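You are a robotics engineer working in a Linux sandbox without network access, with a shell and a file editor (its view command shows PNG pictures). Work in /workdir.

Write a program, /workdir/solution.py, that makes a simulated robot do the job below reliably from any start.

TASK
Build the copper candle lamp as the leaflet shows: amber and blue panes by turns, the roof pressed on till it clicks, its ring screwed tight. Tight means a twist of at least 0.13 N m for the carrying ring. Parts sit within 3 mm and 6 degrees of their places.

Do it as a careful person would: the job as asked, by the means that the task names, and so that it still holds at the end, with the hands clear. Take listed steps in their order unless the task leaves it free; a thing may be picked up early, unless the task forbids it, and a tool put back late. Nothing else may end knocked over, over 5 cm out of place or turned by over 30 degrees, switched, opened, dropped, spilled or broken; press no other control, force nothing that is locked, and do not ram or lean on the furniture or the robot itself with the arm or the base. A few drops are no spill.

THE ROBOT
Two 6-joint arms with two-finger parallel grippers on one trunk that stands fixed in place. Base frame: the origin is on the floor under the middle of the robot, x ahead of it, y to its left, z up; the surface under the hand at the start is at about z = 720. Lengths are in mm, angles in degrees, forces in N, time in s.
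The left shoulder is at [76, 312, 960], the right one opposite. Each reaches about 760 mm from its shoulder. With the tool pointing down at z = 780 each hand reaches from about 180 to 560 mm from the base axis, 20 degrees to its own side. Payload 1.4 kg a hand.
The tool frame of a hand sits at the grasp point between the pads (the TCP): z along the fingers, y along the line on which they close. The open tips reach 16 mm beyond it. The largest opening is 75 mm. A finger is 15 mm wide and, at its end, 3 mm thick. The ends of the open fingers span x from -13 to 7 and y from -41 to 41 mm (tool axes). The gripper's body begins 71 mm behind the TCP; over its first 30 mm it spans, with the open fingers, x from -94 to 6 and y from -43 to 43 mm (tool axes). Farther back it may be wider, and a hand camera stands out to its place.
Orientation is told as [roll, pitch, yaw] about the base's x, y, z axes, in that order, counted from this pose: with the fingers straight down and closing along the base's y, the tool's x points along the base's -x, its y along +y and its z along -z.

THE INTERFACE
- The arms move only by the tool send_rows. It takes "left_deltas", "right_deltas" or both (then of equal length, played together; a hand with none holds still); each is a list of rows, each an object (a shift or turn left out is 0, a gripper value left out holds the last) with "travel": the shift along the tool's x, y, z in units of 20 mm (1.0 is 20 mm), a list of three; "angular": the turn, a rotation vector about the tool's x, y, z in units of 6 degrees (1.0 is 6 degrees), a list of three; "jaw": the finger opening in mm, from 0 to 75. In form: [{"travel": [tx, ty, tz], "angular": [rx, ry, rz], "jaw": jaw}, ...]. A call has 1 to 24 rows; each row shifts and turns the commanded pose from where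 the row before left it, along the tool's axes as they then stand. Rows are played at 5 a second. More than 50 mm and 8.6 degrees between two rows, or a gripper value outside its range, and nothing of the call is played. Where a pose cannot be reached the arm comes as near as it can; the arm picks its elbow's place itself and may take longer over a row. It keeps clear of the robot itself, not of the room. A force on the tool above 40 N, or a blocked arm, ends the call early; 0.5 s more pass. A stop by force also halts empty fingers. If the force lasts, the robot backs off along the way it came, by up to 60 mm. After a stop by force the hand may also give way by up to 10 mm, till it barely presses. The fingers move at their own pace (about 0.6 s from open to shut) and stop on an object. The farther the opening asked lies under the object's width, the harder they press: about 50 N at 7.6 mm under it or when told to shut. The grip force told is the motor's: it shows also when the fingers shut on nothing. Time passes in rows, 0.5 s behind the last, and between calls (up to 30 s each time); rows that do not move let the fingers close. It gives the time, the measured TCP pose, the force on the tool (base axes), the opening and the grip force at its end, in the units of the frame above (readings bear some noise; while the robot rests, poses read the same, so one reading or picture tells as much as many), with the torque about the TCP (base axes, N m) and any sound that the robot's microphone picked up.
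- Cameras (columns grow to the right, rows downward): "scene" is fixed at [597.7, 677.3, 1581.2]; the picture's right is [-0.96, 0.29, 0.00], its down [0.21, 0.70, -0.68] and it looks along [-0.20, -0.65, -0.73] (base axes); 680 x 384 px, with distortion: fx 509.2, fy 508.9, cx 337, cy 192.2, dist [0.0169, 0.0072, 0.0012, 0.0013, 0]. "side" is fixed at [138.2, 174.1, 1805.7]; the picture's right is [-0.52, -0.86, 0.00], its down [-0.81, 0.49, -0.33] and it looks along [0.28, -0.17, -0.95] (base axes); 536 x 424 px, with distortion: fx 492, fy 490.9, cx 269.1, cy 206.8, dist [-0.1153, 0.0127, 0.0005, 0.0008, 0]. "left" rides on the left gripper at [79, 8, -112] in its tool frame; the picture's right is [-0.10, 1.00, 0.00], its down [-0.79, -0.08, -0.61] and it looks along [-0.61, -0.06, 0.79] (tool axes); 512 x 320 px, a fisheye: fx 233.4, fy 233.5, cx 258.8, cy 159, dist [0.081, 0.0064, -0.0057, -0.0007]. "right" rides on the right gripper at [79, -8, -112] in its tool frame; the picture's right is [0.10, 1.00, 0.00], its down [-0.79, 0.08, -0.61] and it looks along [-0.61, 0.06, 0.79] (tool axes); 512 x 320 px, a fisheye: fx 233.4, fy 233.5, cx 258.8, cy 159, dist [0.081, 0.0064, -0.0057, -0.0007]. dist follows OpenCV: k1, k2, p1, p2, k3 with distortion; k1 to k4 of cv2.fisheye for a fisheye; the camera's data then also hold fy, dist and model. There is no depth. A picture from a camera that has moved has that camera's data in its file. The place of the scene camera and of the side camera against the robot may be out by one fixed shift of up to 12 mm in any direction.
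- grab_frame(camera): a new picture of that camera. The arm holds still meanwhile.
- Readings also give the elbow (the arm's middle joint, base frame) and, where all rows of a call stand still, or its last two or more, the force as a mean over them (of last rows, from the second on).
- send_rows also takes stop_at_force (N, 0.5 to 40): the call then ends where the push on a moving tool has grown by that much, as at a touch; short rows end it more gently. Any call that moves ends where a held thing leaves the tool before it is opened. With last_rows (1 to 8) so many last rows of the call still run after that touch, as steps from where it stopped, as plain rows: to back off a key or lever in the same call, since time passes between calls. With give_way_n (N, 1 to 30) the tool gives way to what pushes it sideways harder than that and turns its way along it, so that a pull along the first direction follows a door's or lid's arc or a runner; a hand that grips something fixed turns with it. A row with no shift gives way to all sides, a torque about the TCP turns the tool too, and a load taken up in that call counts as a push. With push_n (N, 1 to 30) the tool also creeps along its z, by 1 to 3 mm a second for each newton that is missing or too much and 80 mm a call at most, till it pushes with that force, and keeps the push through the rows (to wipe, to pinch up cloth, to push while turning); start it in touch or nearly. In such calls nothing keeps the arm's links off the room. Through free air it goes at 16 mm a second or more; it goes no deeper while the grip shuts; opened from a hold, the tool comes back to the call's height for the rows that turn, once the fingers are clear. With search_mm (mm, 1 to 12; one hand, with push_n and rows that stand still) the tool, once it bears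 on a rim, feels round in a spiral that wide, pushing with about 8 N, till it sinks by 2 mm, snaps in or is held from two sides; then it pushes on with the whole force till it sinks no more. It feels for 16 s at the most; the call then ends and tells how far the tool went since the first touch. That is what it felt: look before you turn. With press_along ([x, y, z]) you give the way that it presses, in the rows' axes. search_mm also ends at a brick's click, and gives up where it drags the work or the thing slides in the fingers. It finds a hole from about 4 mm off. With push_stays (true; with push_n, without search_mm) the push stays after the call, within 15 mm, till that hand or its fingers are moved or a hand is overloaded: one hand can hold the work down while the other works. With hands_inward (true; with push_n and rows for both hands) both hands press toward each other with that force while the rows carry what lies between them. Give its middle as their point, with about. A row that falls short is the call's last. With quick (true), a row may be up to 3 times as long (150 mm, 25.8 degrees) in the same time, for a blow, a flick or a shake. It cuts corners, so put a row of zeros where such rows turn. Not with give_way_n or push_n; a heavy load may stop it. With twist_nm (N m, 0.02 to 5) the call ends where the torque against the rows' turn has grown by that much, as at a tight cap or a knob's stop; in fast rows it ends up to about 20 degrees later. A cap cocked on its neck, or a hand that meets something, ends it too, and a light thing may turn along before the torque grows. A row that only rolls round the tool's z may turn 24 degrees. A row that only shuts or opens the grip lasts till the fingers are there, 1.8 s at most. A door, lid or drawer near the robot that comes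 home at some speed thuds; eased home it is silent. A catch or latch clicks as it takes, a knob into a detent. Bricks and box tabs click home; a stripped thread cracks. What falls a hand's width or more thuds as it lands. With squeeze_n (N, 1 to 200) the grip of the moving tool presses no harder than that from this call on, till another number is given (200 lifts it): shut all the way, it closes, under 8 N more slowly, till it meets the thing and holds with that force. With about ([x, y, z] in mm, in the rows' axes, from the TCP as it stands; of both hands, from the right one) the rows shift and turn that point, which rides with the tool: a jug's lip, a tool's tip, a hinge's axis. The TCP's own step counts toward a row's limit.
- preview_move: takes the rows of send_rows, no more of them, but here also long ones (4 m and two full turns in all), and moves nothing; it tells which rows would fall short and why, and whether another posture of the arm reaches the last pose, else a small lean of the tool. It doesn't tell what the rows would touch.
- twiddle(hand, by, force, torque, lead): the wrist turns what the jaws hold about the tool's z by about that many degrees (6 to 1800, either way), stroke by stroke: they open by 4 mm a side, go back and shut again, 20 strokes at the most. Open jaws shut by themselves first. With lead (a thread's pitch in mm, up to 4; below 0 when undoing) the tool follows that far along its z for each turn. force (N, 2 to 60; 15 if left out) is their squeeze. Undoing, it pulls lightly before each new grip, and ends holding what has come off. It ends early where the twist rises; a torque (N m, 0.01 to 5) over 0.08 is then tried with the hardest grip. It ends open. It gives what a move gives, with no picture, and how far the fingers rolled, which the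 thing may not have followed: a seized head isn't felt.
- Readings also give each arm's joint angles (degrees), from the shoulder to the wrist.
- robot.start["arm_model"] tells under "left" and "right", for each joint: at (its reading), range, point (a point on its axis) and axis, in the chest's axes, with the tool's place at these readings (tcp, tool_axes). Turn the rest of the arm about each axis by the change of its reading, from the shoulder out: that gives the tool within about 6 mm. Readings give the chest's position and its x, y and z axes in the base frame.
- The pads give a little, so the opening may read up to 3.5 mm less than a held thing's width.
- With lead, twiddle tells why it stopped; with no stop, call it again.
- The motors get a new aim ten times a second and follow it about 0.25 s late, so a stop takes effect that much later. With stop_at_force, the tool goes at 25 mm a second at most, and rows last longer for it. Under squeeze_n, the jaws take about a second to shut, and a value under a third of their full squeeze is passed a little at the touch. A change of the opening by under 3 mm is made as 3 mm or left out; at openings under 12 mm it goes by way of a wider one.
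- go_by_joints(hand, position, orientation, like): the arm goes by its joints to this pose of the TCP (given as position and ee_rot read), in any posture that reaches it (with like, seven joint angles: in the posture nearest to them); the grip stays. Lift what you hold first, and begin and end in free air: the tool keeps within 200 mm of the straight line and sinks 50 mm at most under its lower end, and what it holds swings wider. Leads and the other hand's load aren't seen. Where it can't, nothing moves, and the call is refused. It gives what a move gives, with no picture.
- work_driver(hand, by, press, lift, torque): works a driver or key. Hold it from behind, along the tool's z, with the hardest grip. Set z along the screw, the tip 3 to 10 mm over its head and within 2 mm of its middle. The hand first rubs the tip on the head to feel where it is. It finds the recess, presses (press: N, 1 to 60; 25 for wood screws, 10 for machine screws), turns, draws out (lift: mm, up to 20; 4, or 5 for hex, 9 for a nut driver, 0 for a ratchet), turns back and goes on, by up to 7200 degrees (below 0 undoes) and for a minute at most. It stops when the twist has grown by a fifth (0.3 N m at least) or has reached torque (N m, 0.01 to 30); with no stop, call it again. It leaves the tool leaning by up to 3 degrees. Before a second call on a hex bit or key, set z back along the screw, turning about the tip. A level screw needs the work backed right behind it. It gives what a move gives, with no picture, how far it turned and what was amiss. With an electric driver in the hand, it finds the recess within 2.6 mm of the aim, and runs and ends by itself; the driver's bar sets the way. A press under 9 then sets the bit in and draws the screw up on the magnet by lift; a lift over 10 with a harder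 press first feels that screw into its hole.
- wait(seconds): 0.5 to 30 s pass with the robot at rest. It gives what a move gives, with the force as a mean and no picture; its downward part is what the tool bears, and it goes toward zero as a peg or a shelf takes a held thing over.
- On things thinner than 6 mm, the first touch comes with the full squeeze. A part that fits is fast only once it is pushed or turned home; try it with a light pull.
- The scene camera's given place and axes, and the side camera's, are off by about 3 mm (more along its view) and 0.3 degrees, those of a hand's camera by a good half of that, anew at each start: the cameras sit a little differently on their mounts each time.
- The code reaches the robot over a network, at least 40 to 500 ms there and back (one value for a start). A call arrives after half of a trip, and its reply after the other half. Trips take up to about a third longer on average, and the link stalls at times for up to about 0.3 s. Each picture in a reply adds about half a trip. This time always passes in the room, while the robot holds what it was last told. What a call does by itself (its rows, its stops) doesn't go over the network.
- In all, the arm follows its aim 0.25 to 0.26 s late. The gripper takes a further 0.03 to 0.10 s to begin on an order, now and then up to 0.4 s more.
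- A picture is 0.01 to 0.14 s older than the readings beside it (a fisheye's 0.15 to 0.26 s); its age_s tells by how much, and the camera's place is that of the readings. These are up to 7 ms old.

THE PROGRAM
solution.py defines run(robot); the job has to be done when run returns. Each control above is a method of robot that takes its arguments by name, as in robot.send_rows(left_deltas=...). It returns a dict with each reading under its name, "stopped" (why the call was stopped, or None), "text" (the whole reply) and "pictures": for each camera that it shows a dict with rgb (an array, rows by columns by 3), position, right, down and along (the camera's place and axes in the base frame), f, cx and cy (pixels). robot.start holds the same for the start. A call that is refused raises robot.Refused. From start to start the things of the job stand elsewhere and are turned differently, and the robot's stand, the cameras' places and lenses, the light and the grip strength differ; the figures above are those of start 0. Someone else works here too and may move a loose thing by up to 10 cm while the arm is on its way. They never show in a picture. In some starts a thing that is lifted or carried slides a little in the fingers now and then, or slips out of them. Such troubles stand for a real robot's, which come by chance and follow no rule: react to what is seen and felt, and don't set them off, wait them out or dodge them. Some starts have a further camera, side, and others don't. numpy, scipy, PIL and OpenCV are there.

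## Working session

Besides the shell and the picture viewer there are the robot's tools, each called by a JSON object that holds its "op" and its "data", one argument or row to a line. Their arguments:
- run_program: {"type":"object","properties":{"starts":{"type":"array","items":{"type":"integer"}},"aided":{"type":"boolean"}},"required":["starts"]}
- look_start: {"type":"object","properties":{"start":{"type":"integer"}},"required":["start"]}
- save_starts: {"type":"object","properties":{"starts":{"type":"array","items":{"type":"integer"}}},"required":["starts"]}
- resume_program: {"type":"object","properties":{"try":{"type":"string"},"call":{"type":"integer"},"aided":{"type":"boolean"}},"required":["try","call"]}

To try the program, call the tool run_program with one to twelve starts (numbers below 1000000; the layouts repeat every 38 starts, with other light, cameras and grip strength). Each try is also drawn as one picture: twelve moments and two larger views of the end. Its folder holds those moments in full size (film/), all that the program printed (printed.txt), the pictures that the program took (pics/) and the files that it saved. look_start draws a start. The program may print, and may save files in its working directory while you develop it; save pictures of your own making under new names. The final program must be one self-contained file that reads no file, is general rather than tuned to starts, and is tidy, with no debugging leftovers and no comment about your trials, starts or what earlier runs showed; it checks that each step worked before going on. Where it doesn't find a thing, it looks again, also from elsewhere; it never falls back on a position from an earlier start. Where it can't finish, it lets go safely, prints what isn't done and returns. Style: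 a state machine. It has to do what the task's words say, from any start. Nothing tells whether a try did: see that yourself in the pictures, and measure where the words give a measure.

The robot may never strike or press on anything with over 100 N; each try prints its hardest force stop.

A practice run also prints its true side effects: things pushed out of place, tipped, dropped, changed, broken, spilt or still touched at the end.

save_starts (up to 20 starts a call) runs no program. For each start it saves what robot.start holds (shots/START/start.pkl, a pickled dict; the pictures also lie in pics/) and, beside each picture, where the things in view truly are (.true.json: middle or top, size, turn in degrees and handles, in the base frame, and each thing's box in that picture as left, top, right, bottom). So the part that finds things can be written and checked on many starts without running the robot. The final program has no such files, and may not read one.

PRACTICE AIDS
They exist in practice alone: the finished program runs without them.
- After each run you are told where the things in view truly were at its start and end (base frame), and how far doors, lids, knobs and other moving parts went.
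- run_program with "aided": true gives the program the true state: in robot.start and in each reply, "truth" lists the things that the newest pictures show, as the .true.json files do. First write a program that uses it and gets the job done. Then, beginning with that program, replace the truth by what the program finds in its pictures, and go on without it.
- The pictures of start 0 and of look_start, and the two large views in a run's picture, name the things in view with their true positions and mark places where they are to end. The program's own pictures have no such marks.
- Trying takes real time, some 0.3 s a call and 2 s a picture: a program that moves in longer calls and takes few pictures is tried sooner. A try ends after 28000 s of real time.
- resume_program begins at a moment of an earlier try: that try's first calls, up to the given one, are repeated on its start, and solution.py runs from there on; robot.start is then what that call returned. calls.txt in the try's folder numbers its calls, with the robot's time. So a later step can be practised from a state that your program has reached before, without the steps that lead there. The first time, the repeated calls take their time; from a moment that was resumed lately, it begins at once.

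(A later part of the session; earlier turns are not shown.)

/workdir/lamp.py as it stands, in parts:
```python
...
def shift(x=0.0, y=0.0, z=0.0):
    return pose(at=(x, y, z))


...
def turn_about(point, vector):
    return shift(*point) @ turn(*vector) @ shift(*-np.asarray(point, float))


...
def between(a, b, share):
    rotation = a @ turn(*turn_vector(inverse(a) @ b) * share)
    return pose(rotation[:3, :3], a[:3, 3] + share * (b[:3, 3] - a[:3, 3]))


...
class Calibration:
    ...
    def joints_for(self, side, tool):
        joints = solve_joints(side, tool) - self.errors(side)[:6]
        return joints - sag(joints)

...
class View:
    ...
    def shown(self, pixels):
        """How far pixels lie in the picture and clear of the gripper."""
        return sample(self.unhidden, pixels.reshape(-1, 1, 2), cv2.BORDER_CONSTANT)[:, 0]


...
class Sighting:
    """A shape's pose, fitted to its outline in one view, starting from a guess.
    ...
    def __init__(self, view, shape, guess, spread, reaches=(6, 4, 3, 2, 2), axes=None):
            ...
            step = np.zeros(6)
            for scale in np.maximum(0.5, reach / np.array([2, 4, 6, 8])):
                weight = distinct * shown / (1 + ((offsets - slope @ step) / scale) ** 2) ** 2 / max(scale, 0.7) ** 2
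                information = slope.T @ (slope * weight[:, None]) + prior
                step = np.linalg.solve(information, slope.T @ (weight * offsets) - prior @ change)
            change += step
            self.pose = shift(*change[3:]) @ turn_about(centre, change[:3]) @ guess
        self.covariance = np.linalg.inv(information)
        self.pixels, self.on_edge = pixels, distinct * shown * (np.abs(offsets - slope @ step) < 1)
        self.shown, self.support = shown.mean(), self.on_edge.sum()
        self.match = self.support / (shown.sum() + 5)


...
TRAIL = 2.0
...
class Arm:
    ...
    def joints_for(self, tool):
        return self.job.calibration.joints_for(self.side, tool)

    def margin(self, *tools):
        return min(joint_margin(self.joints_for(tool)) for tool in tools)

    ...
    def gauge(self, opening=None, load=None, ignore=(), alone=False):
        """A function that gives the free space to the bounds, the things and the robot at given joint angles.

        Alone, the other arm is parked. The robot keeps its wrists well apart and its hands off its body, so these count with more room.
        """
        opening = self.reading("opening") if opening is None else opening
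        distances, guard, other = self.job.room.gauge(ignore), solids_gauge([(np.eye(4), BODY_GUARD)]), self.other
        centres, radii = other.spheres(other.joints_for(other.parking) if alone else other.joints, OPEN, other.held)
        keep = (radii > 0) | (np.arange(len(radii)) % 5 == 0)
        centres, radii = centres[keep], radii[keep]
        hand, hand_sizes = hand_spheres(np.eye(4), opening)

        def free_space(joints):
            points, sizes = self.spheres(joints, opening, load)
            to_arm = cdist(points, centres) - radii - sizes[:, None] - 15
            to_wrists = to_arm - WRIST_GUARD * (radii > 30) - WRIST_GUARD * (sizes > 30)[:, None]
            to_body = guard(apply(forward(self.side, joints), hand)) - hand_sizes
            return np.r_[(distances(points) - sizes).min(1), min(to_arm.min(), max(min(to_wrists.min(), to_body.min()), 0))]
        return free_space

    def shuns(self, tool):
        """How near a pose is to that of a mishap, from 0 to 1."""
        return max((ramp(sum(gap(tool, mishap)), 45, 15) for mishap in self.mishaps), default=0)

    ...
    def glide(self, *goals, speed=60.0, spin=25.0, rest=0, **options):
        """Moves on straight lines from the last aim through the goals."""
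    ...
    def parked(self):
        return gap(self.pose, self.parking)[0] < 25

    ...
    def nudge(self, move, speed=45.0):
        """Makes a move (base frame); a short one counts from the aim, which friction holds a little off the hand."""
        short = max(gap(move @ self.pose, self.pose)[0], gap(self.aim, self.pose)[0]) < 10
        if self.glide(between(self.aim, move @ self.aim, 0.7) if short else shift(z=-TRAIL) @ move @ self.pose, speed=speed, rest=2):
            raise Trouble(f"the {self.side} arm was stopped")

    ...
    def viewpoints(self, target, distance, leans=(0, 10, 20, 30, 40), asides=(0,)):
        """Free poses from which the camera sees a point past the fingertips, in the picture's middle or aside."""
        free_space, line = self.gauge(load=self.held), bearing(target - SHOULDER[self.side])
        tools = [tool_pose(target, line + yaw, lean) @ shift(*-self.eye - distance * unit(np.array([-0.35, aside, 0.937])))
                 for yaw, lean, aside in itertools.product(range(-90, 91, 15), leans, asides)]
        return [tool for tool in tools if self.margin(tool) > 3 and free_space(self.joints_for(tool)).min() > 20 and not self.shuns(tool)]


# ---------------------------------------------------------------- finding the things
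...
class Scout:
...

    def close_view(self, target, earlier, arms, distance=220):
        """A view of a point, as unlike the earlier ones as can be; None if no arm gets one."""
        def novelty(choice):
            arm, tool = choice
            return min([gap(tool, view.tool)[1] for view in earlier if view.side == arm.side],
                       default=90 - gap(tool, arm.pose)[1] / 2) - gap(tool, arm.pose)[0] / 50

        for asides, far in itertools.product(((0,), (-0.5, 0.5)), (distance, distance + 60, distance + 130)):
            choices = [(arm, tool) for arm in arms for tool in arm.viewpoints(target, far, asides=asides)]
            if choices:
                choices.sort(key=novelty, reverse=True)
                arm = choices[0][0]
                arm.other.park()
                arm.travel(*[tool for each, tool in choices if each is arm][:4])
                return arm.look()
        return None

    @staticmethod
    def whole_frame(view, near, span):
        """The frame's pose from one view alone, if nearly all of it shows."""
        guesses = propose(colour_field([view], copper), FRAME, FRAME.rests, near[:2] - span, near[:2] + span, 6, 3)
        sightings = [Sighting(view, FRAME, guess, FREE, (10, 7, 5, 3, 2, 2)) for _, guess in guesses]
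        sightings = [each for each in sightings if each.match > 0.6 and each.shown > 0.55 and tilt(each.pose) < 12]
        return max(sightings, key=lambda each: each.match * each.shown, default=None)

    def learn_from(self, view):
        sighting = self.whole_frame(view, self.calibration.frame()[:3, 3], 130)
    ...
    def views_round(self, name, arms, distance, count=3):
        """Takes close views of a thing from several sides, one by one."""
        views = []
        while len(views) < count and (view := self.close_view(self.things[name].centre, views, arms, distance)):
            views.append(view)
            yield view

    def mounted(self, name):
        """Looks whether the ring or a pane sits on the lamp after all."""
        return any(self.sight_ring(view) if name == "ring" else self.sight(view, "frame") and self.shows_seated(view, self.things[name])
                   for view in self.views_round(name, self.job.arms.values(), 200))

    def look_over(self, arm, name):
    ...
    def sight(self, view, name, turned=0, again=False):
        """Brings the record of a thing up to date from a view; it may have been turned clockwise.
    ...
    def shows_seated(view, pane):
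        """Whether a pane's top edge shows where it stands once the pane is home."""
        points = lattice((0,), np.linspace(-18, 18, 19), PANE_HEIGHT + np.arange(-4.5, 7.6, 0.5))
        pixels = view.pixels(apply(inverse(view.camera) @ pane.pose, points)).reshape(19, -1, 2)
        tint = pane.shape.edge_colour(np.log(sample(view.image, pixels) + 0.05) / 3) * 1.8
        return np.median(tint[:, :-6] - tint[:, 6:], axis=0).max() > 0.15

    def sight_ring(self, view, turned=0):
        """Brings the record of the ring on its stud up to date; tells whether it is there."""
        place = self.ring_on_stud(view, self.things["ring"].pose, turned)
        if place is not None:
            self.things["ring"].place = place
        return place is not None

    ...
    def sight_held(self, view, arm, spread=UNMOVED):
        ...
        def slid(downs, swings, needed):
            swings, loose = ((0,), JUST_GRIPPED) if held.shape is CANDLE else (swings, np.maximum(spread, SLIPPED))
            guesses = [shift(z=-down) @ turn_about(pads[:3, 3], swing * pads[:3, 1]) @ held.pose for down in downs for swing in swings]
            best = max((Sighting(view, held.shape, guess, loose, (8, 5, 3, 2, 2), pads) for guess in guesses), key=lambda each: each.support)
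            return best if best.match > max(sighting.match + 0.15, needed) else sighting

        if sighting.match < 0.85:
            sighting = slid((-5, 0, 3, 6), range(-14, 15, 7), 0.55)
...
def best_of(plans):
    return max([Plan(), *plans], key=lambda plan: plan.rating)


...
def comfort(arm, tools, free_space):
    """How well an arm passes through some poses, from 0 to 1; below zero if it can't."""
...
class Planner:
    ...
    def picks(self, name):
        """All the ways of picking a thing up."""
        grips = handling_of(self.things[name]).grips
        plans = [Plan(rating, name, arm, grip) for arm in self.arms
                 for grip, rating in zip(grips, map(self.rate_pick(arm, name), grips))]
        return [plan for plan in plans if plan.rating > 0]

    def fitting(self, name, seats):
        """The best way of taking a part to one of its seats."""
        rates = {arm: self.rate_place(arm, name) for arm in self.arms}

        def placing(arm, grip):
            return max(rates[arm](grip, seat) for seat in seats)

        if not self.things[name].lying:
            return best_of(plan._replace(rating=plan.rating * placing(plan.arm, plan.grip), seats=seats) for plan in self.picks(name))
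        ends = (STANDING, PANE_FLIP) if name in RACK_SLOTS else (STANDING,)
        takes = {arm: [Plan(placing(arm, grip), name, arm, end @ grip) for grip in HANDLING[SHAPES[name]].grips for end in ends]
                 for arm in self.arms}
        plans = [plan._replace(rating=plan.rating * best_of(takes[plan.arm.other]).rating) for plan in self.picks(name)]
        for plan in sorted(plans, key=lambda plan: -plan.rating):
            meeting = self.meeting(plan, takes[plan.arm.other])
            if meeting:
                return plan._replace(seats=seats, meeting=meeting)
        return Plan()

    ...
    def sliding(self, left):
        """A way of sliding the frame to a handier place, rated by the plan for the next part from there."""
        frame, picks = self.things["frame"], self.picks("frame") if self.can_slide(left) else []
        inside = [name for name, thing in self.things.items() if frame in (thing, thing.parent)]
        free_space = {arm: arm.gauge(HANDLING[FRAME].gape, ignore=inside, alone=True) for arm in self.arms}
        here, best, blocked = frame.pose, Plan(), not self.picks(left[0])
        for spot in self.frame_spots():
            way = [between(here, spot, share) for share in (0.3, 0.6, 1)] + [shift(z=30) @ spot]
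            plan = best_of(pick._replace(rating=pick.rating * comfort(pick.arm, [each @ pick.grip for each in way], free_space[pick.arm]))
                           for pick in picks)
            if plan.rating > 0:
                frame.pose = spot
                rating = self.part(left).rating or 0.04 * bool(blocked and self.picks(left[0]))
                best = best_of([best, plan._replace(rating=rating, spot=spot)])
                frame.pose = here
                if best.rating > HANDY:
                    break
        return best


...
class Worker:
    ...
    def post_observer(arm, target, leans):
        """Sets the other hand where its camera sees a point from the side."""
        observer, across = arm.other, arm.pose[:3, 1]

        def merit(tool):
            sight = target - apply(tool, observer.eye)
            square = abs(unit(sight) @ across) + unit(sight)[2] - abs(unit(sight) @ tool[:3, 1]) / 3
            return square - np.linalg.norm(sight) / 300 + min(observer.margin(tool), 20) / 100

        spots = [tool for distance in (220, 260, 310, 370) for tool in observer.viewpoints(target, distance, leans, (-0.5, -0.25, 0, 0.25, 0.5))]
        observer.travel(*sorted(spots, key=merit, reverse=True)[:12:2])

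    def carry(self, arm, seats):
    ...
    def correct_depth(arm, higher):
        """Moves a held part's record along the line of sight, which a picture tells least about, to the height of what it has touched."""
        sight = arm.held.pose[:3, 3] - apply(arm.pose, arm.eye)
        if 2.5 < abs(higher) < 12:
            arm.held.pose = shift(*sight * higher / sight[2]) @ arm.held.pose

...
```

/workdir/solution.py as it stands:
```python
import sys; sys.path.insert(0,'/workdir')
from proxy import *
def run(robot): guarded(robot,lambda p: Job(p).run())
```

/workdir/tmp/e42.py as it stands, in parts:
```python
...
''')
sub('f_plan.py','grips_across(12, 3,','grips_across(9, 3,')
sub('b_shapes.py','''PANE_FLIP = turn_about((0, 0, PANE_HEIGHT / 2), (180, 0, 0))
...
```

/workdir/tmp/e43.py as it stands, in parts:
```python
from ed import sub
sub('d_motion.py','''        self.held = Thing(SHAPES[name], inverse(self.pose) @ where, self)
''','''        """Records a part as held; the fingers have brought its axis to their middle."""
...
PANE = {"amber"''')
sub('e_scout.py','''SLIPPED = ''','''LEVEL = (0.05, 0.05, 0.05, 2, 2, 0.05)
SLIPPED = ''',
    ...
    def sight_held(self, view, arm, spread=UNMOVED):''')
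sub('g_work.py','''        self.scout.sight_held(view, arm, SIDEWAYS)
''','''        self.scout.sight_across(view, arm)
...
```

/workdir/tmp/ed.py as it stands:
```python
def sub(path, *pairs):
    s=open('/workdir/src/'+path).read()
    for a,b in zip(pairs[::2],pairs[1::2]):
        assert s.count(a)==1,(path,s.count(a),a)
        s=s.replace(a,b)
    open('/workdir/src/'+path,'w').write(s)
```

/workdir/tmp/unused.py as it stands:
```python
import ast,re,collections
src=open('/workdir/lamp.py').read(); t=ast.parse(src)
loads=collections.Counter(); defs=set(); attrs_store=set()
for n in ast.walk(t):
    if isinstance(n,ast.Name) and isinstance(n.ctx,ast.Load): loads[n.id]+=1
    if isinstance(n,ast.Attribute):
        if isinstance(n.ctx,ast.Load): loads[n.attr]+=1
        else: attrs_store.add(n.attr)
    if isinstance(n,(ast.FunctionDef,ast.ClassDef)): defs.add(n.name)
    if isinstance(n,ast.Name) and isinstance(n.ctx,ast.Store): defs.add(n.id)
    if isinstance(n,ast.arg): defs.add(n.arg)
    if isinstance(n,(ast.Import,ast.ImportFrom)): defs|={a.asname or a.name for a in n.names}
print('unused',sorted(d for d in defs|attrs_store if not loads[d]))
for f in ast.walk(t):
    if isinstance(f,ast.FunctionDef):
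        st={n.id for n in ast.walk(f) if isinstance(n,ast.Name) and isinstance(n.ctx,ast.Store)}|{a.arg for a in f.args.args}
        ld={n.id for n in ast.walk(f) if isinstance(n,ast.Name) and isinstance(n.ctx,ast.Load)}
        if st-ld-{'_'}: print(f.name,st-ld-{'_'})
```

```bash
cd /workdir/tmp; python3 - <<'E'
from ed import sub
sub('c_vision.py','''        self.pixels, self.on_edge = pixels, distinct * shown * (np.abs(offsets - slope @ step) < 1)
        self.shown, self.support = shown.mean(), self.on_edge.sum()
''','''        on_edge = distinct * shown * (np.abs(offsets - slope @ step) < 1)
        self.shown, self.support = shown.mean(), on_edge.sum()
''')
sub('d_motion.py','''        Alone, the other arm is parked. The robot keeps its wrists well apart and its hands off its body, so these count with more room.
''','''        Alone, the other arm is parked.
        The robot keeps its wrists well apart and its hands off its body, so these count with more room.
''','''        if self.glide(between(self.aim, move @ self.aim, 0.7) if short else shift(z=-TRAIL) @ move @ self.pose, speed=speed, rest=2):
''','''        goal = between(self.aim, move @ self.aim, 0.7) if short else shift(z=-TRAIL) @ move @ self.pose
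        if self.glide(goal, speed=speed, rest=2):
''','''        return [tool for tool in tools if self.margin(tool) > 3 and free_space(self.joints_for(tool)).min() > 20 and not self.shuns(tool)]
''','''        return [tool for tool in tools
                if self.margin(tool) > 3 and free_space(self.joints_for(tool)).min() > 20 and not self.shuns(tool)]
''')
sub('e_scout.py','''    def close_view(self, target''','''    @staticmethod
    def close_view(target''','''        return any(self.sight_ring(view) if name == "ring" else self.sight(view, "frame") and self.shows_seated(view, self.things[name])
                   for view in self.views_round(name, self.job.arms.values(), 200))
''','''        views = self.views_round(name, self.job.arms.values(), 200)
        if name == "ring":
            return any(self.sight_ring(view) for view in views)
        return any(self.sight(view, "frame") and self.shows_seated(view, self.things[name]) for view in views)
''','''            guesses = [shift(z=-down) @ turn_about(pads[:3, 3], swing * pads[:3, 1]) @ held.pose for down in downs for swing in swings]
            best = max((Sighting(view, held.shape, guess, loose, (8, 5, 3, 2, 2), pads) for guess in guesses), key=lambda each: each.support)
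''','''            guesses = [shift(z=-down) @ turn_about(pads[:3, 3], swing * pads[:3, 1]) @ held.pose
                       for down in downs for swing in swings]
            best = max((Sighting(view, held.shape, guess, loose, (8, 5, 3, 2, 2), pads) for guess in guesses),
                       key=lambda each: each.support)
''')
sub('f_plan.py','''            return best_of(plan._replace(rating=plan.rating * placing(plan.arm, plan.grip), seats=seats) for plan in self.picks(name))
''','''            return best_of(plan._replace(rating=plan.rating * placing(plan.arm, plan.grip), seats=seats)
                           for plan in self.picks(name))
''','''            plan = best_of(pick._replace(rating=pick.rating * comfort(pick.arm, [each @ pick.grip for each in way], free_space[pick.arm]))
                           for pick in picks)
''','''            eases = (comfort(pick.arm, [each @ pick.grip for each in way], free_space[pick.arm]) for pick in picks)
            plan = best_of(pick._replace(rating=pick.rating * ease) for pick, ease in zip(picks, eases))
''')
sub('g_work.py','''        """Moves a held part's record along the line of sight, which a picture tells least about, to the height of what it has touched."""
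''','''        """Brings a held part's record to the height of what it has touched, along the line of sight, where it is least sure."""
''','''        spots = [tool for distance in (220, 260, 310, 370) for tool in observer.viewpoints(target, distance, leans, (-0.5, -0.25, 0, 0.25, 0.5))]
''','''        spots = [tool for distance in (220, 260, 310, 370)
                 for tool in observer.viewpoints(target, distance, leans, (-0.5, -0.25, 0, 0.25, 0.5))]
''')
E
cd ..; cat > build.sh <<'E'
#!/bin/bash
# final.py = the plain program; lamp.py = the same, keeping each sighting's outline for the dev tools
cd /workdir; cat src/[a-z]_*.py > final.py
sed 's/^        self.shown, self.support = shown.mean(), on_edge.sum()/&; self.pixels, self.on_edge = pixels, on_edge/' final.py > lamp.py
E
./build.sh; diff final.py lamp.py; awk 'length>132 {print FILENAME": "FNR": "length}' src/*.py; python3 tmp/unused.py; python3 -c "import final"; cat -s final.py | wc -l; grep -n -B3 "^# -----" final.py | cut -c1-60 | head -50; time python3 sim1.py 0 17 31 2>&1 | tail -5
```

```text
618c618
<         self.shown, self.support = shown.mean(), on_edge.sum()
---
>         self.shown, self.support = shown.mean(), on_edge.sum(); self.pixels, self.on_edge = pixels, on_edge
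unused ['_']
2104
34-    """A part has to be set down and taken anew."""
35-
36-
37:# -------------------------------------------------------
--
104-    return shift(*at) @ turn(z=yaw) @ turn(y=180 - lean)
105-
106-
107:# ------------------------------------------------------
--
243-        return True
244-
245-
246:# ------------------------------------------------------
--
304-EDGE_COLOURS = {wax: wax_or_white, amber: yellowish, blu
305-
306-
307:# ------------------------------------------------------
--
452-          **{name: PANE[name.split()[0]] for name in RAC
453-
454-
455:# ------------------------------------------------------
--
689-    return scores[0], pose(turns[0], centres[0]) @ shift
690-
691-
692:# ------------------------------------------------------
--
1060-                if self.margin(tool) > 3 and free_space
1061-
1062-
1063:# -----------------------------------------------------
--
1378-        return sighting
1379-
1380-
1381:# -----------------------------------------------------
--
1695-        return best
1696-
1697-
1698:# -----------------------------------------------------
--
2046-        return snug, handling is not RING_BY_RIM and to
2047-
2048-
2049:# -----------------------------------------------------
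                    ~~~~~~~~^^^^^^^^^^^^^^^^^^^^^^^^^^^^^^^^^^^^^^^^^^^^^^^^^^^^^^^^^^^^^^^^^^^^^^^
  File "/workdir/lamp.py", line 596, in __init__
    camera, centre, change = view.camera, axes[:3, 3], np.zeros(6)
                             ^^^^^^^^^^^
AttributeError: 'NoneType' object has no attribute 'camera'
real	0m3.494s
user	0m3.641s
sys	0m0.052s
```

```bash
cd /workdir; cp final.py solution.py; cp final.py tmp/final_045.py
```

```text
(no output)
```

{"op": "run_program", "data": {
  "starts": [88,89,90,92,94,95,96,97,98,99,100,101]
}}

```text
start 88: the program ran to its end; ended at 835 s after 549 calls; force stops 0; side effects: none; picture: runs/045_start88/film.png
truly, at the start (base frame, mm): copper frame middle [364.0, 62.0, 780.0], turned 24.0 degrees; candle holder middle [247.0, 263.0, 743.0], turned 94.0 degrees; short candle middle [216.0, 70.0, 750.0], turned 133.0 degrees; amber pane middle [335.0, 329.0, 777.0], turned -91.0 degrees; blue pane middle [334.0, 243.0, 777.0], turned -91.0 degrees; amber pane middle [384.0, 242.0, 777.0], turned -91.0 degrees; blue pane middle [385.0, 328.0, 777.0], turned -91.0 degrees; amber pane middle [435.0, 328.0, 777.0], turned -91.0 degrees; blue pane middle [434.0, 242.0, 777.0], turned -91.0 degrees; copper roof middle [451.0, -133.0, 765.0], turned 177.0 degrees; carrying ring middle [349.0, -257.0, 728.0], turned -149.0 degrees; pane rack middle [384.0, 285.0, 732.0], turned -91.0 degrees; cedar rail middle [445.0, 540.0, 801.0], turned -90.0 degrees; button peg middle [340.0, 540.0, 748.0], turned 180.0 degrees; button peg middle [390.0, 540.0, 748.0], turned 180.0 degrees; cedar rail middle [505.0, 540.0, 801.0], turned -90.0 degrees
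truly, at the end (base frame, mm): copper frame middle [369.0, 64.0, 780.0], turned 10.0 degrees; candle holder middle [369.0, 64.0, 756.0], turned 103.0 degrees; short candle middle [369.0, 64.0, 791.0], turned 89.0 degrees; amber pane middle [327.0, 29.0, 789.0], turned 130.0 degrees; blue pane middle [409.0, 99.0, 789.0], turned 130.0 degrees; amber pane middle [359.0, 117.0, 789.0], turned -169.0 degrees; blue pane middle [378.0, 11.0, 789.0], turned -170.0 degrees; amber pane middle [419.0, 46.0, 789.0], turned -110.0 degrees; blue pane middle [318.0, 82.0, 789.0], turned -109.0 degrees; copper roof middle [369.0, 64.0, 877.0], turned -170.0 degrees; carrying ring middle [369.0, 64.0, 940.0], turned 149.0 degrees; cedar rail middle [445.0, 540.0, 801.0], turned -90.0 degrees; pane rack middle [384.0, 285.0, 732.0], turned -91.0 degrees; button peg middle [340.0, 540.0, 748.0], turned 180.0 degrees; button peg middle [390.0, 540.0, 748.0], turned 180.0 degrees; cedar rail middle [505.0, 540.0, 801.0], turned -90.0 degrees
Setback: the left arm was stopped
Setback: the left arm was stopped on its way
The lamp is built.

start 89: the program ran to its end; ended at 824 s after 558 calls; force stops 0; side effects: none; picture: runs/045_start89/film.png
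truly, at the start (base frame, mm): copper frame middle [322.0, -3.0, 780.0], turned -118.0 degrees; candle holder middle [399.0, -228.0, 743.0], turned 95.0 degrees; short candle middle [410.0, 147.0, 750.0], turned -34.0 degrees; amber pane middle [429.0, 335.0, 777.0], turned -101.0 degrees; blue pane middle [413.0, 251.0, 777.0], turned -101.0 degrees; amber pane middle [462.0, 242.0, 777.0], turned -101.0 degrees; blue pane middle [478.0, 326.0, 777.0], turned -101.0 degrees; amber pane middle [527.0, 317.0, 777.0], turned -101.0 degrees; blue pane middle [511.0, 232.0, 777.0], turned -101.0 degrees; copper roof middle [527.0, -86.0, 765.0], turned -94.0 degrees; carrying ring middle [385.0, -146.0, 728.0], turned -77.0 degrees; pane rack middle [470.0, 284.0, 732.0], turned -101.0 degrees
truly, at the end (base frame, mm): copper frame middle [329.0, -5.0, 780.0], turned -139.0 degrees; candle holder middle [330.0, -4.0, 756.0], turned 143.0 degrees; short candle middle [330.0, -4.0, 791.0], turned -26.0 degrees; amber pane middle [383.0, 6.0, 789.0], turned -79.0 degrees; blue pane middle [276.0, -15.0, 789.0], turned -79.0 degrees; amber pane middle [312.0, -56.0, 789.0], turned 161.0 degrees; blue pane middle [365.0, -45.0, 789.0], turned -139.0 degrees; amber pane middle [293.0, 36.0, 789.0], turned -139.0 degrees; blue pane middle [347.0, 47.0, 789.0], turned 161.0 degrees; copper roof middle [329.0, -5.0, 877.0], turned -79.0 degrees; carrying ring middle [329.0, -5.0, 940.0], turned -38.0 degrees; pane rack middle [470.0, 284.0, 732.0], turned -101.0 degrees; button peg middle [390.0, 640.0, 748.0], turned 180.0 degrees; cedar rail middle [495.0, 640.0, 801.0], turned -90.0 degrees; button peg middle [440.0, 640.0, 748.0], turned 180.0 degrees; cedar rail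 middle [555.0, 640.0, 801.0], turned -90.0 degrees
Setback: the candle is not where it was
Setback: the ring is not where it was
Setback: the ring is not where it was
Setback: the ring is not where it was
Setback: the ring is not where it was
The lamp is built.

start 90: the program ran to its end; ended at 840 s after 551 calls; force stops 0; side effects: none; picture: runs/045_start90/film.png
truly, at the start (base frame, mm): copper frame middle [481.0, 19.0, 780.0], turned -93.0 degrees; candle holder middle [603.0, -28.0, 743.0], turned -63.0 degrees; short candle middle [347.0, -34.0, 750.0], turned -76.0 degrees; amber pane middle [460.0, 316.0, 777.0], turned -82.0 degrees; blue pane middle [471.0, 231.0, 777.0], turned -82.0 degrees; amber pane middle [521.0, 238.0, 777.0], turned -82.0 degrees; blue pane middle [509.0, 323.0, 777.0], turned -82.0 degrees; amber pane middle [559.0, 330.0, 777.0], turned -82.0 degrees; blue pane middle [571.0, 244.0, 777.0], turned -82.0 degrees; copper roof middle [543.0, -229.0, 765.0], turned -90.0 degrees; carrying ring middle [380.0, -198.0, 728.0], turned -36.0 degrees; button peg middle [440.0, 540.0, 748.0], turned 180.0 degrees; button peg middle [490.0, 540.0, 748.0], turned 180.0 degrees; cedar rail middle [545.0, 540.0, 801.0], turned -90.0 degrees; rail rack middle [525.0, 540.0, 733.0], turned -90.0 degrees; cedar rail middle [605.0, 540.0, 801.0], turned -90.0 degrees
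truly, at the end (base frame, mm): copper frame middle [391.0, 57.0, 780.0], turned -84.0 degrees; candle holder middle [390.0, 57.0, 756.0], turned -55.0 degrees; short candle middle [390.0, 57.0, 791.0], turned -76.0 degrees; amber pane middle [369.0, 7.0, 789.0], turned 156.0 degrees; blue pane middle [412.0, 107.0, 789.0], turned 156.0 degrees; amber pane middle [359.0, 101.0, 789.0], turned -144.0 degrees; blue pane middle [336.0, 51.0, 789.0], turned -84.0 degrees; amber pane middle [444.0, 62.0, 789.0], turned -84.0 degrees; blue pane middle [423.0, 14.0, 789.0], turned -144.0 degrees; copper roof middle [391.0, 57.0, 877.0], turned -24.0 degrees; carrying ring middle [391.0, 57.0, 940.0], turned -23.0 degrees; button peg middle [440.0, 540.0, 748.0], turned 180.0 degrees; pane rack middle [515.0, 280.0, 732.0], turned -82.0 degrees; button peg middle [490.0, 540.0, 748.0], turned 180.0 degrees; cedar rail middle [545.0, 540.0, 801.0], turned -90.0 degrees; rail rack middle [525.0, 540.0, 733.0], turned -90.0 degrees
The lamp is built.

start 92: the program ran to its end; ended at 915 s after 576 calls; force stops 0; side effects: none; picture: runs/045_start92/film.png
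truly, at the start (base frame, mm): copper frame middle [379.0, 42.0, 780.0], turned -91.0 degrees; candle holder middle [546.0, -21.0, 743.0], turned 33.0 degrees; short candle middle [332.0, 163.0, 750.0], turned 74.0 degrees; amber pane middle [416.0, 311.0, 777.0], turned -57.0 degrees; blue pane middle [463.0, 239.0, 777.0], turned -57.0 degrees; amber pane middle [505.0, 266.0, 777.0], turned -57.0 degrees; blue pane middle [458.0, 339.0, 777.0], turned -57.0 degrees; amber pane middle [500.0, 366.0, 777.0], turned -57.0 degrees; blue pane middle [547.0, 294.0, 777.0], turned -57.0 degrees; copper roof middle [567.0, -175.0, 765.0], turned -88.0 degrees; carrying ring middle [457.0, -250.0, 728.0], turned 177.0 degrees; button peg middle [440.0, 540.0, 748.0], turned 180.0 degrees; button peg middle [490.0, 540.0, 748.0], turned 180.0 degrees; cedar rail middle [545.0, 540.0, 801.0], turned -90.0 degrees; drilled stile middle [390.0, 800.0, 738.0], turned -90.0 degrees; rail rack middle [525.0, 540.0, 733.0], turned -90.0 degrees
truly, at the end (base frame, mm): copper frame middle [384.0, 39.0, 780.0], turned -108.0 degrees; candle holder middle [384.0, 39.0, 756.0], turned 47.0 degrees; short candle middle [384.0, 40.0, 791.0], turned 49.0 degrees; amber pane middle [424.0, 76.0, 789.0], turned 132.0 degrees; blue pane middle [436.0, 23.0, 789.0], turned -108.0 degrees; amber pane middle [332.0, 55.0, 789.0], turned -108.0 degrees; blue pane middle [345.0, 3.0, 789.0], turned 132.0 degrees; amber pane middle [396.0, -14.0, 789.0], turned -168.0 degrees; blue pane middle [372.0, 92.0, 789.0], turned -168.0 degrees; copper roof middle [384.0, 39.0, 877.0], turned -108.0 degrees; carrying ring middle [384.0, 39.0, 940.0], turned -27.0 degrees; button peg middle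 [440.0, 540.0, 748.0], turned 180.0 degrees; pane rack middle [482.0, 303.0, 732.0], turned -57.0 degrees; button peg middle [490.0, 540.0, 748.0], turned 180.0 degrees; cedar rail middle [545.0, 540.0, 801.0], turned -90.0 degrees; rail rack middle [525.0, 540.0, 733.0], turned -90.0 degrees
Setback: the blue pane 1 has slipped out of the fingers
Setback: the roof is not where it was
The lamp is built.

start 94: the program ran to its end; ended at 871 s after 570 calls; force stops 0; side effects: none; picture: runs/045_start94/film.png
truly, at the start (base frame, mm): copper frame middle [498.0, 34.0, 780.0], turned 1.0 degrees; candle holder middle [388.0, -97.0, 743.0], turned 106.0 degrees; short candle middle [405.0, 244.0, 750.0], turned -30.0 degrees; amber pane middle [457.0, 265.0, 777.0], turned -91.0 degrees; blue pane middle [457.0, 179.0, 777.0], turned -91.0 degrees; amber pane middle [507.0, 179.0, 777.0], turned -91.0 degrees; blue pane middle [507.0, 265.0, 777.0], turned -91.0 degrees; amber pane middle [557.0, 264.0, 777.0], turned -91.0 degrees; blue pane middle [557.0, 178.0, 777.0], turned -91.0 degrees; copper roof middle [509.0, -261.0, 765.0], turned -83.0 degrees; carrying ring middle [351.0, -250.0, 728.0], turned -156.0 degrees; pane rack middle [507.0, 222.0, 732.0], turned -91.0 degrees; button peg middle [390.0, 490.0, 748.0], turned 180.0 degrees; button peg middle [440.0, 490.0, 748.0], turned 180.0 degrees; cedar rail middle [495.0, 490.0, 801.0], turned -90.0 degrees; rail rack middle [475.0, 490.0, 733.0], turned -90.0 degrees
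truly, at the end (base frame, mm): copper frame middle [386.0, 61.0, 780.0], turned -24.0 degrees; candle holder middle [385.0, 61.0, 756.0], turned 99.0 degrees; short candle middle [385.0, 60.0, 791.0], turned -84.0 degrees; amber pane middle [364.0, 12.0, 789.0], turned 156.0 degrees; blue pane middle [407.0, 111.0, 789.0], turned 156.0 degrees; amber pane middle [354.0, 105.0, 789.0], turned -144.0 degrees; blue pane middle [332.0, 56.0, 789.0], turned -84.0 degrees; amber pane middle [440.0, 67.0, 789.0], turned -84.0 degrees; blue pane middle [418.0, 17.0, 789.0], turned -144.0 degrees; copper roof middle [386.0, 61.0, 877.0], turned -84.0 degrees; carrying ring middle [386.0, 61.0, 940.0], turned 156.0 degrees; button peg middle [390.0, 490.0, 748.0], turned 180.0 degrees; cedar rail middle [495.0, 490.0, 801.0], turned -90.0 degrees; button peg middle [440.0, 490.0, 748.0], turned 180.0 degrees; rail rack middle [475.0, 490.0, 733.0], turned -90.0 degrees; cedar rail middle [555.0, 490.0, 801.0], turned -90.0 degrees
The lamp is built.

start 95: the program ran to its end; ended at 858 s after 591 calls; force stops 0; side effects: none; picture: runs/045_start95/film.png
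truly, at the start (base frame, mm): copper frame middle [567.0, -8.0, 780.0], turned 129.0 degrees; candle holder middle [425.0, -82.0, 743.0], turned -75.0 degrees; short candle middle [407.0, 198.0, 750.0], turned 17.0 degrees; amber pane middle [487.0, 281.0, 777.0], turned -57.0 degrees; blue pane middle [534.0, 208.0, 777.0], turned -57.0 degrees; amber pane middle [576.0, 236.0, 777.0], turned -57.0 degrees; blue pane middle [529.0, 308.0, 777.0], turned -57.0 degrees; amber pane middle [571.0, 335.0, 777.0], turned -57.0 degrees; blue pane middle [618.0, 263.0, 777.0], turned -57.0 degrees; copper roof middle [596.0, -257.0, 765.0], turned 96.0 degrees; carrying ring middle [420.0, -302.0, 728.0], turned -77.0 degrees; button peg middle [490.0, 540.0, 748.0], turned 180.0 degrees; button peg middle [540.0, 540.0, 748.0], turned 180.0 degrees; cedar rail middle [595.0, 540.0, 801.0], turned -90.0 degrees; drilled stile middle [440.0, 800.0, 738.0], turned -90.0 degrees; rail rack middle [575.0, 540.0, 733.0], turned -90.0 degrees
truly, at the end (base frame, mm): copper frame middle [437.0, 65.0, 780.0], turned 111.0 degrees; short candle middle [437.0, 65.0, 791.0], turned -58.0 degrees; amber pane middle [429.0, 12.0, 789.0], turned 171.0 degrees; blue pane middle [446.0, 118.0, 789.0], turned 171.0 degrees; amber pane middle [395.0, 99.0, 789.0], turned -129.0 degrees; blue pane middle [387.0, 45.0, 789.0], turned -69.0 degrees; amber pane middle [488.0, 84.0, 789.0], turned -69.0 degrees; blue pane middle [479.0, 31.0, 789.0], turned -129.0 degrees; copper roof middle [437.0, 65.0, 877.0], turned 111.0 degrees; carrying ring middle [437.0, 65.0, 940.0], turned -19.0 degrees; button peg middle [490.0, 540.0, 748.0], turned 180.0 degrees; button peg middle [540.0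, 540.0, 748.0], turned 180.0 degrees; pane rack middle [552.0, 272.0, 732.0], turned -57.0 degrees; cedar rail middle [595.0, 540.0, 801.0], turned -90.0 degrees; rail rack middle [575.0, 540.0, 733.0], turned -90.0 degrees
Setback: the candle is not where it was
The lamp is built.

start 96: the program ran to its end; ended at 969 s after 593 calls; force stops 0; side effects: none; picture: runs/045_start96/film.png
truly, at the start (base frame, mm): copper frame middle [516.0, 0.0, 780.0], turned -86.0 degrees; candle holder middle [354.0, -42.0, 743.0], turned -175.0 degrees; short candle middle [407.0, -22.0, 750.0], turned 139.0 degrees; amber pane middle [407.0, 283.0, 777.0], turned -80.0 degrees; blue pane middle [422.0, 198.0, 777.0], turned -80.0 degrees; amber pane middle [471.0, 207.0, 777.0], turned -80.0 degrees; blue pane middle [456.0, 292.0, 777.0], turned -80.0 degrees; amber pane middle [505.0, 301.0, 777.0], turned -80.0 degrees; blue pane middle [520.0, 216.0, 777.0], turned -80.0 degrees; copper roof middle [616.0, -252.0, 765.0], turned -52.0 degrees; carrying ring middle [427.0, -261.0, 728.0], turned -138.0 degrees; button peg middle [440.0, 490.0, 748.0], turned 180.0 degrees; button peg middle [490.0, 490.0, 748.0], turned 180.0 degrees; cedar rail middle [545.0, 490.0, 801.0], turned -90.0 degrees; drilled stile middle [390.0, 750.0, 738.0], turned -90.0 degrees; rail rack middle [525.0, 490.0, 733.0], turned -90.0 degrees
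truly, at the end (base frame, mm): copper frame middle [402.0, 55.0, 780.0], turned -93.0 degrees; candle holder middle [402.0, 54.0, 756.0], turned 177.0 degrees; amber pane middle [456.0, 52.0, 789.0], turned -93.0 degrees; blue pane middle [348.0, 56.0, 789.0], turned -92.0 degrees; amber pane middle [377.0, 102.0, 789.0], turned -152.0 degrees; blue pane middle [431.0, 100.0, 789.0], turned 147.0 degrees; amber pane middle [373.0, 8.0, 789.0], turned 147.0 degrees; blue pane middle [427.0, 7.0, 789.0], turned -152.0 degrees; copper roof middle [402.0, 55.0, 877.0], turned -33.0 degrees; carrying ring middle [402.0, 54.0, 940.0], turned -33.0 degrees; button peg middle [440.0, 490.0, 748.0], turned 180.0 degrees; button peg middle [490.0, 490.0, 748.0], turned 180.0 degrees; cedar rail middle [545.0, 490.0, 801.0], turned -90.0 degrees; pane rack middle [463.0, 250.0, 732.0], turned -80.0 degrees; rail rack middle [525.0, 490.0, 733.0], turned -90.0 degrees; cedar rail middle [605.0, 490.0, 801.0], turned -90.0 degrees
Setback: the candle is not where it was
Setback: the candle is not where it was
The lamp is built.

start 97: the program ran to its end; ended at 834 s after 529 calls; force stops 0; side effects: none; picture: runs/045_start97/film.png
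truly, at the start (base frame, mm): copper frame middle [527.0, -32.0, 780.0], turned -95.0 degrees; candle holder middle [387.0, -136.0, 743.0], turned -72.0 degrees; short candle middle [401.0, 58.0, 750.0], turned 53.0 degrees; amber pane middle [478.0, 244.0, 777.0], turned -93.0 degrees; blue pane middle [474.0, 158.0, 777.0], turned -93.0 degrees; amber pane middle [524.0, 155.0, 777.0], turned -93.0 degrees; blue pane middle [528.0, 241.0, 777.0], turned -93.0 degrees; amber pane middle [578.0, 239.0, 777.0], turned -93.0 degrees; blue pane middle [574.0, 153.0, 777.0], turned -93.0 degrees; copper roof middle [561.0, -250.0, 765.0], turned -88.0 degrees; carrying ring middle [438.0, -254.0, 728.0], turned 16.0 degrees; button peg middle [440.0, 440.0, 748.0], turned 180.0 degrees; button peg middle [490.0, 440.0, 748.0], turned 180.0 degrees; cedar rail middle [545.0, 440.0, 801.0], turned -90.0 degrees; drilled stile middle [390.0, 700.0, 738.0], turned -90.0 degrees; rail rack middle [525.0, 440.0, 733.0], turned -90.0 degrees
truly, at the end (base frame, mm): copper frame middle [384.0, 43.0, 780.0], turned -82.0 degrees; candle holder middle [384.0, 43.0, 756.0], turned -33.0 degrees; short candle middle [384.0, 43.0, 791.0], turned 76.0 degrees; amber pane middle [438.0, 51.0, 789.0], turned -82.0 degrees; blue pane middle [405.0, 93.0, 789.0], turned 158.0 degrees; amber pane middle [364.0, -7.0, 789.0], turned 158.0 degrees; blue pane middle [331.0, 36.0, 789.0], turned -82.0 degrees; amber pane middle [352.0, 86.0, 789.0], turned -142.0 degrees; blue pane middle [417.0, 1.0, 789.0], turned -142.0 degrees; copper roof middle [384.0, 43.0, 877.0], turned -22.0 degrees; carrying ring middle [384.0, 43.0, 940.0], turned -32.0 degrees; button peg middle [440.0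, 440.0, 748.0], turned 180.0 degrees; button peg middle [490.0, 440.0, 748.0], turned 180.0 degrees; cedar rail middle [545.0, 440.0, 801.0], turned -90.0 degrees; rail rack middle [525.0, 440.0, 733.0], turned -90.0 degrees; cedar rail middle [605.0, 440.0, 801.0], turned -90.0 degrees
Setback: the ring is not where it was
The lamp is built.

start 98: the program ran to its end; ended at 853 s after 577 calls; force stops 0; side effects: none; picture: runs/045_start98/film.png
truly, at the start (base frame, mm): copper frame middle [484.0, -9.0, 780.0], turned 63.0 degrees; candle holder middle [397.0, -363.0, 743.0], turned -129.0 degrees; short candle middle [344.0, 102.0, 750.0], turned -116.0 degrees; amber pane middle [445.0, 253.0, 777.0], turned -90.0 degrees; blue pane middle [444.0, 167.0, 777.0], turned -90.0 degrees; amber pane middle [494.0, 167.0, 777.0], turned -90.0 degrees; blue pane middle [495.0, 253.0, 777.0], turned -90.0 degrees; amber pane middle [545.0, 253.0, 777.0], turned -90.0 degrees; blue pane middle [544.0, 167.0, 777.0], turned -90.0 degrees; copper roof middle [501.0, -210.0, 765.0], turned -89.0 degrees; carrying ring middle [317.0, -238.0, 728.0], turned 142.0 degrees; button peg middle [390.0, 490.0, 748.0], turned 180.0 degrees; button peg middle [440.0, 490.0, 748.0], turned 180.0 degrees; cedar rail middle [495.0, 490.0, 801.0], turned -90.0 degrees; rail rack middle [475.0, 490.0, 733.0], turned -90.0 degrees; cedar rail middle [555.0, 490.0, 801.0], turned -90.0 degrees
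truly, at the end (base frame, mm): copper frame middle [381.0, 29.0, 780.0], turned 34.0 degrees; candle holder middle [381.0, 29.0, 756.0], turned -125.0 degrees; short candle middle [381.0, 29.0, 791.0], turned -165.0 degrees; amber pane middle [358.0, -19.0, 789.0], turned 154.0 degrees; blue pane middle [405.0, 78.0, 789.0], turned 154.0 degrees; amber pane middle [351.0, 74.0, 789.0], turned -146.0 degrees; blue pane middle [327.0, 25.0, 789.0], turned -86.0 degrees; amber pane middle [435.0, 33.0, 789.0], turned -86.0 degrees; blue pane middle [412.0, -15.0, 789.0], turned -146.0 degrees; copper roof middle [381.0, 29.0, 877.0], turned -86.0 degrees; carrying ring middle [381.0, 29.0, 940.0], turned 154.0 degrees; button peg middle [390.0, 490.0, 748.0], turned 180.0 degrees; cedar rail middle [495.0, 490.0, 801.0], turned -90.0 degrees; button peg middle [440.0, 490.0, 748.0], turned 180.0 degrees; rail rack middle [475.0, 490.0, 733.0], turned -90.0 degrees; cedar rail middle [555.0, 490.0, 801.0], turned -90.0 degrees
Setback: the candle is not where it was
The lamp is built.

start 99: the program ran to its end; ended at 950 s after 587 calls; force stops 0; side effects: none; picture: runs/045_start99/film.png
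truly, at the start (base frame, mm): copper frame middle [468.0, -20.0, 780.0], turned -178.0 degrees; candle holder middle [546.0, -158.0, 743.0], turned -4.0 degrees; short candle middle [347.0, -50.0, 750.0], turned 102.0 degrees; amber pane middle [390.0, 231.0, 777.0], turned -104.0 degrees; blue pane middle [369.0, 148.0, 777.0], turned -104.0 degrees; amber pane middle [417.0, 135.0, 777.0], turned -104.0 degrees; blue pane middle [438.0, 219.0, 777.0], turned -104.0 degrees; amber pane middle [487.0, 207.0, 777.0], turned -104.0 degrees; blue pane middle [466.0, 123.0, 777.0], turned -104.0 degrees; copper roof middle [512.0, -279.0, 765.0], turned -94.0 degrees; carrying ring middle [332.0, -152.0, 728.0], turned -100.0 degrees; pane rack middle [428.0, 177.0, 732.0], turned -104.0 degrees; button peg middle [390.0, 440.0, 748.0], turned 180.0 degrees; cedar rail middle [495.0, 440.0, 801.0], turned -90.0 degrees; button peg middle [440.0, 440.0, 748.0], turned 180.0 degrees; rail rack middle [475.0, 440.0, 733.0], turned -90.0 degrees
truly, at the end (base frame, mm): copper frame middle [332.0, 7.0, 780.0], turned 143.0 degrees; candle holder middle [332.0, 7.0, 756.0], turned -23.0 degrees; short candle middle [332.0, 7.0, 791.0], turned 76.0 degrees; amber pane middle [364.0, 50.0, 789.0], turned 143.0 degrees; blue pane middle [310.0, 56.0, 789.0], turned -157.0 degrees; amber pane middle [353.0, -43.0, 789.0], turned -157.0 degrees; blue pane middle [386.0, 1.0, 789.0], turned -97.0 degrees; amber pane middle [278.0, 13.0, 789.0], turned -97.0 degrees; blue pane middle [300.0, -37.0, 789.0], turned 144.0 degrees; copper roof middle [332.0, 7.0, 877.0], turned -97.0 degrees; carrying ring middle [332.0, 7.0, 940.0], turned -37.0 degrees; button peg middle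 [390.0, 440.0, 748.0], turned 180.0 degrees; cedar rail middle [495.0, 440.0, 801.0], turned -90.0 degrees; button peg middle [440.0, 440.0, 748.0], turned 180.0 degrees; rail rack middle [475.0, 440.0, 733.0], turned -90.0 degrees; cedar rail middle [555.0, 440.0, 801.0], turned -90.0 degrees
Setback: the candle is nowhere to be seen
Setback: the ring is not where it was
The lamp is built.

start 100: the program ran to its end; ended at 981 s after 685 calls; force stops 0; side effects: none; picture: runs/045_start100/film.png
truly, at the start (base frame, mm): copper frame middle [421.0, -50.0, 780.0], turned -131.0 degrees; candle holder middle [488.0, -284.0, 743.0], turned 18.0 degrees; short candle middle [390.0, 109.0, 750.0], turned -58.0 degrees; amber pane middle [473.0, 227.0, 777.0], turned -95.0 degrees; blue pane middle [466.0, 141.0, 777.0], turned -95.0 degrees; amber pane middle [516.0, 137.0, 777.0], turned -95.0 degrees; blue pane middle [523.0, 223.0, 777.0], turned -95.0 degrees; amber pane middle [573.0, 219.0, 777.0], turned -95.0 degrees; blue pane middle [566.0, 133.0, 777.0], turned -95.0 degrees; copper roof middle [628.0, -280.0, 765.0], turned 88.0 degrees; carrying ring middle [493.0, -388.0, 728.0], turned -61.0 degrees; button peg middle [440.0, 440.0, 748.0], turned 180.0 degrees; button peg middle [490.0, 440.0, 748.0], turned 180.0 degrees; cedar rail middle [545.0, 440.0, 801.0], turned -90.0 degrees; drilled stile middle [390.0, 700.0, 738.0], turned -90.0 degrees; rail rack middle [525.0, 440.0, 733.0], turned -90.0 degrees
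truly, at the end (base frame, mm): copper frame middle [379.0, 20.0, 780.0], turned -144.0 degrees; candle holder middle [379.0, 20.0, 756.0], turned 24.0 degrees; short candle middle [379.0, 20.0, 791.0], turned -50.0 degrees; amber pane middle [325.0, 14.0, 789.0], turned 96.0 degrees; blue pane middle [358.0, -30.0, 789.0], turned 156.0 degrees; amber pane middle [401.0, 69.0, 789.0], turned 156.0 degrees; blue pane middle [433.0, 25.0, 789.0], turned -84.0 degrees; amber pane middle [411.0, -24.0, 789.0], turned -144.0 degrees; blue pane middle [347.0, 63.0, 789.0], turned -144.0 degrees; copper roof middle [379.0, 20.0, 877.0], turned 96.0 degrees; carrying ring middle [379.0, 20.0, 940.0], turned -24.0 degrees; button peg middle [440.0, 440.0, 748.0], turned 180.0 degrees; button peg middle [490.0, 440.0, 748.0], turned 180.0 degrees; cedar rail middle [545.0, 440.0, 801.0], turned -90.0 degrees; rail rack middle [525.0, 440.0, 733.0], turned -90.0 degrees; cedar rail middle [605.0, 440.0, 801.0], turned -90.0 degrees
Setback: the amber pane 3 has slipped out of the fingers
Setback: the right hand did not get hold of the amber pane 3
Setback: the blue pane 2 has slipped out of the fingers
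Setback: the blue pane 2 does not find its grooves
The lamp is built.

start 101: the program ran to its end; ended at 850 s after 599 calls; force stops 0; side effects: none; picture: runs/045_start101/film.png
truly, at the start (base frame, mm): copper frame middle [455.0, 48.0, 780.0], turned 24.0 degrees; candle holder middle [602.0, -49.0, 743.0], turned -127.0 degrees; short candle middle [299.0, 228.0, 750.0], turned -161.0 degrees; amber pane middle [420.0, 375.0, 777.0], turned -104.0 degrees; blue pane middle [400.0, 291.0, 777.0], turned -104.0 degrees; amber pane middle [449.0, 279.0, 777.0], turned -104.0 degrees; blue pane middle [469.0, 363.0, 777.0], turned -104.0 degrees; amber pane middle [518.0, 351.0, 777.0], turned -104.0 degrees; blue pane middle [497.0, 267.0, 777.0], turned -104.0 degrees; copper roof middle [544.0, -236.0, 765.0], turned 5.0 degrees; carrying ring middle [390.0, -175.0, 728.0], turned 1.0 degrees; pane rack middle [459.0, 321.0, 732.0], turned -104.0 degrees; button peg middle [390.0, 590.0, 748.0], turned 180.0 degrees; cedar rail middle [495.0, 590.0, 801.0], turned -90.0 degrees; button peg middle [440.0, 590.0, 748.0], turned 180.0 degrees; rail rack middle [475.0, 590.0, 733.0], turned -90.0 degrees
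truly, at the end (base frame, mm): copper frame middle [380.0, 77.0, 780.0], turned -22.0 degrees; candle holder middle [380.0, 77.0, 756.0], turned -162.0 degrees; short candle middle [380.0, 77.0, 791.0], turned -158.0 degrees; amber pane middle [346.0, 119.0, 789.0], turned -141.0 degrees; blue pane middle [326.0, 68.0, 789.0], turned -82.0 degrees; amber pane middle [361.0, 26.0, 789.0], turned 159.0 degrees; blue pane middle [413.0, 34.0, 789.0], turned -141.0 degrees; amber pane middle [433.0, 85.0, 789.0], turned -82.0 degrees; blue pane middle [400.0, 127.0, 789.0], turned 158.0 degrees; copper roof middle [380.0, 77.0, 877.0], turned 38.0 degrees; carrying ring middle [380.0, 77.0, 940.0], turned -22.0 degrees; pane rack middle [459.0, 321.0, 732.0], turned -104.0 degrees; button peg middle [390.0, 590.0, 748.0], turned 180.0 degrees; cedar rail middle [495.0, 590.0, 801.0], turned -90.0 degrees; button peg middle [440.0, 590.0, 748.0], turned 180.0 degrees; rail rack middle [475.0, 590.0, 733.0], turned -90.0 degrees
The lamp is built.
```

```bash
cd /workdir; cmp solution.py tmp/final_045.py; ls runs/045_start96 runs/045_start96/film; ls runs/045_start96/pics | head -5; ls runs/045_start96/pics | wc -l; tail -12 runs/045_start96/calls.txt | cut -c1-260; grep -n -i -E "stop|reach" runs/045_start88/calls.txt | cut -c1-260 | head
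```

```text
runs/045_start96:
calls.txt
film
film.png
pics
printed.txt
solution.py

runs/045_start96/film:
00_0s.png
01_33s.png
02_79s.png
03_105s.png
04_158s.png
05_225s.png
06_317s.png
07_437s.png
08_624s.png
09_732s.png
10_855s.png
11_969s.png
000_left.json
000_left.png
000_right.json
000_right.png
000_scene.json
438
582 949.7 s grab_frame
583 951.2 s send_rows
584 953.5 s send_rows
585 955.0 s send_rows
586 957.8 s send_rows
587 958.9 s send_rows
588 960.6 s send_rows
589 960.8 s grab_frame
590 962.1 s send_rows
591 963.8 s send_rows
592 967.6 s send_rows
593 968.7 s send_rows
```

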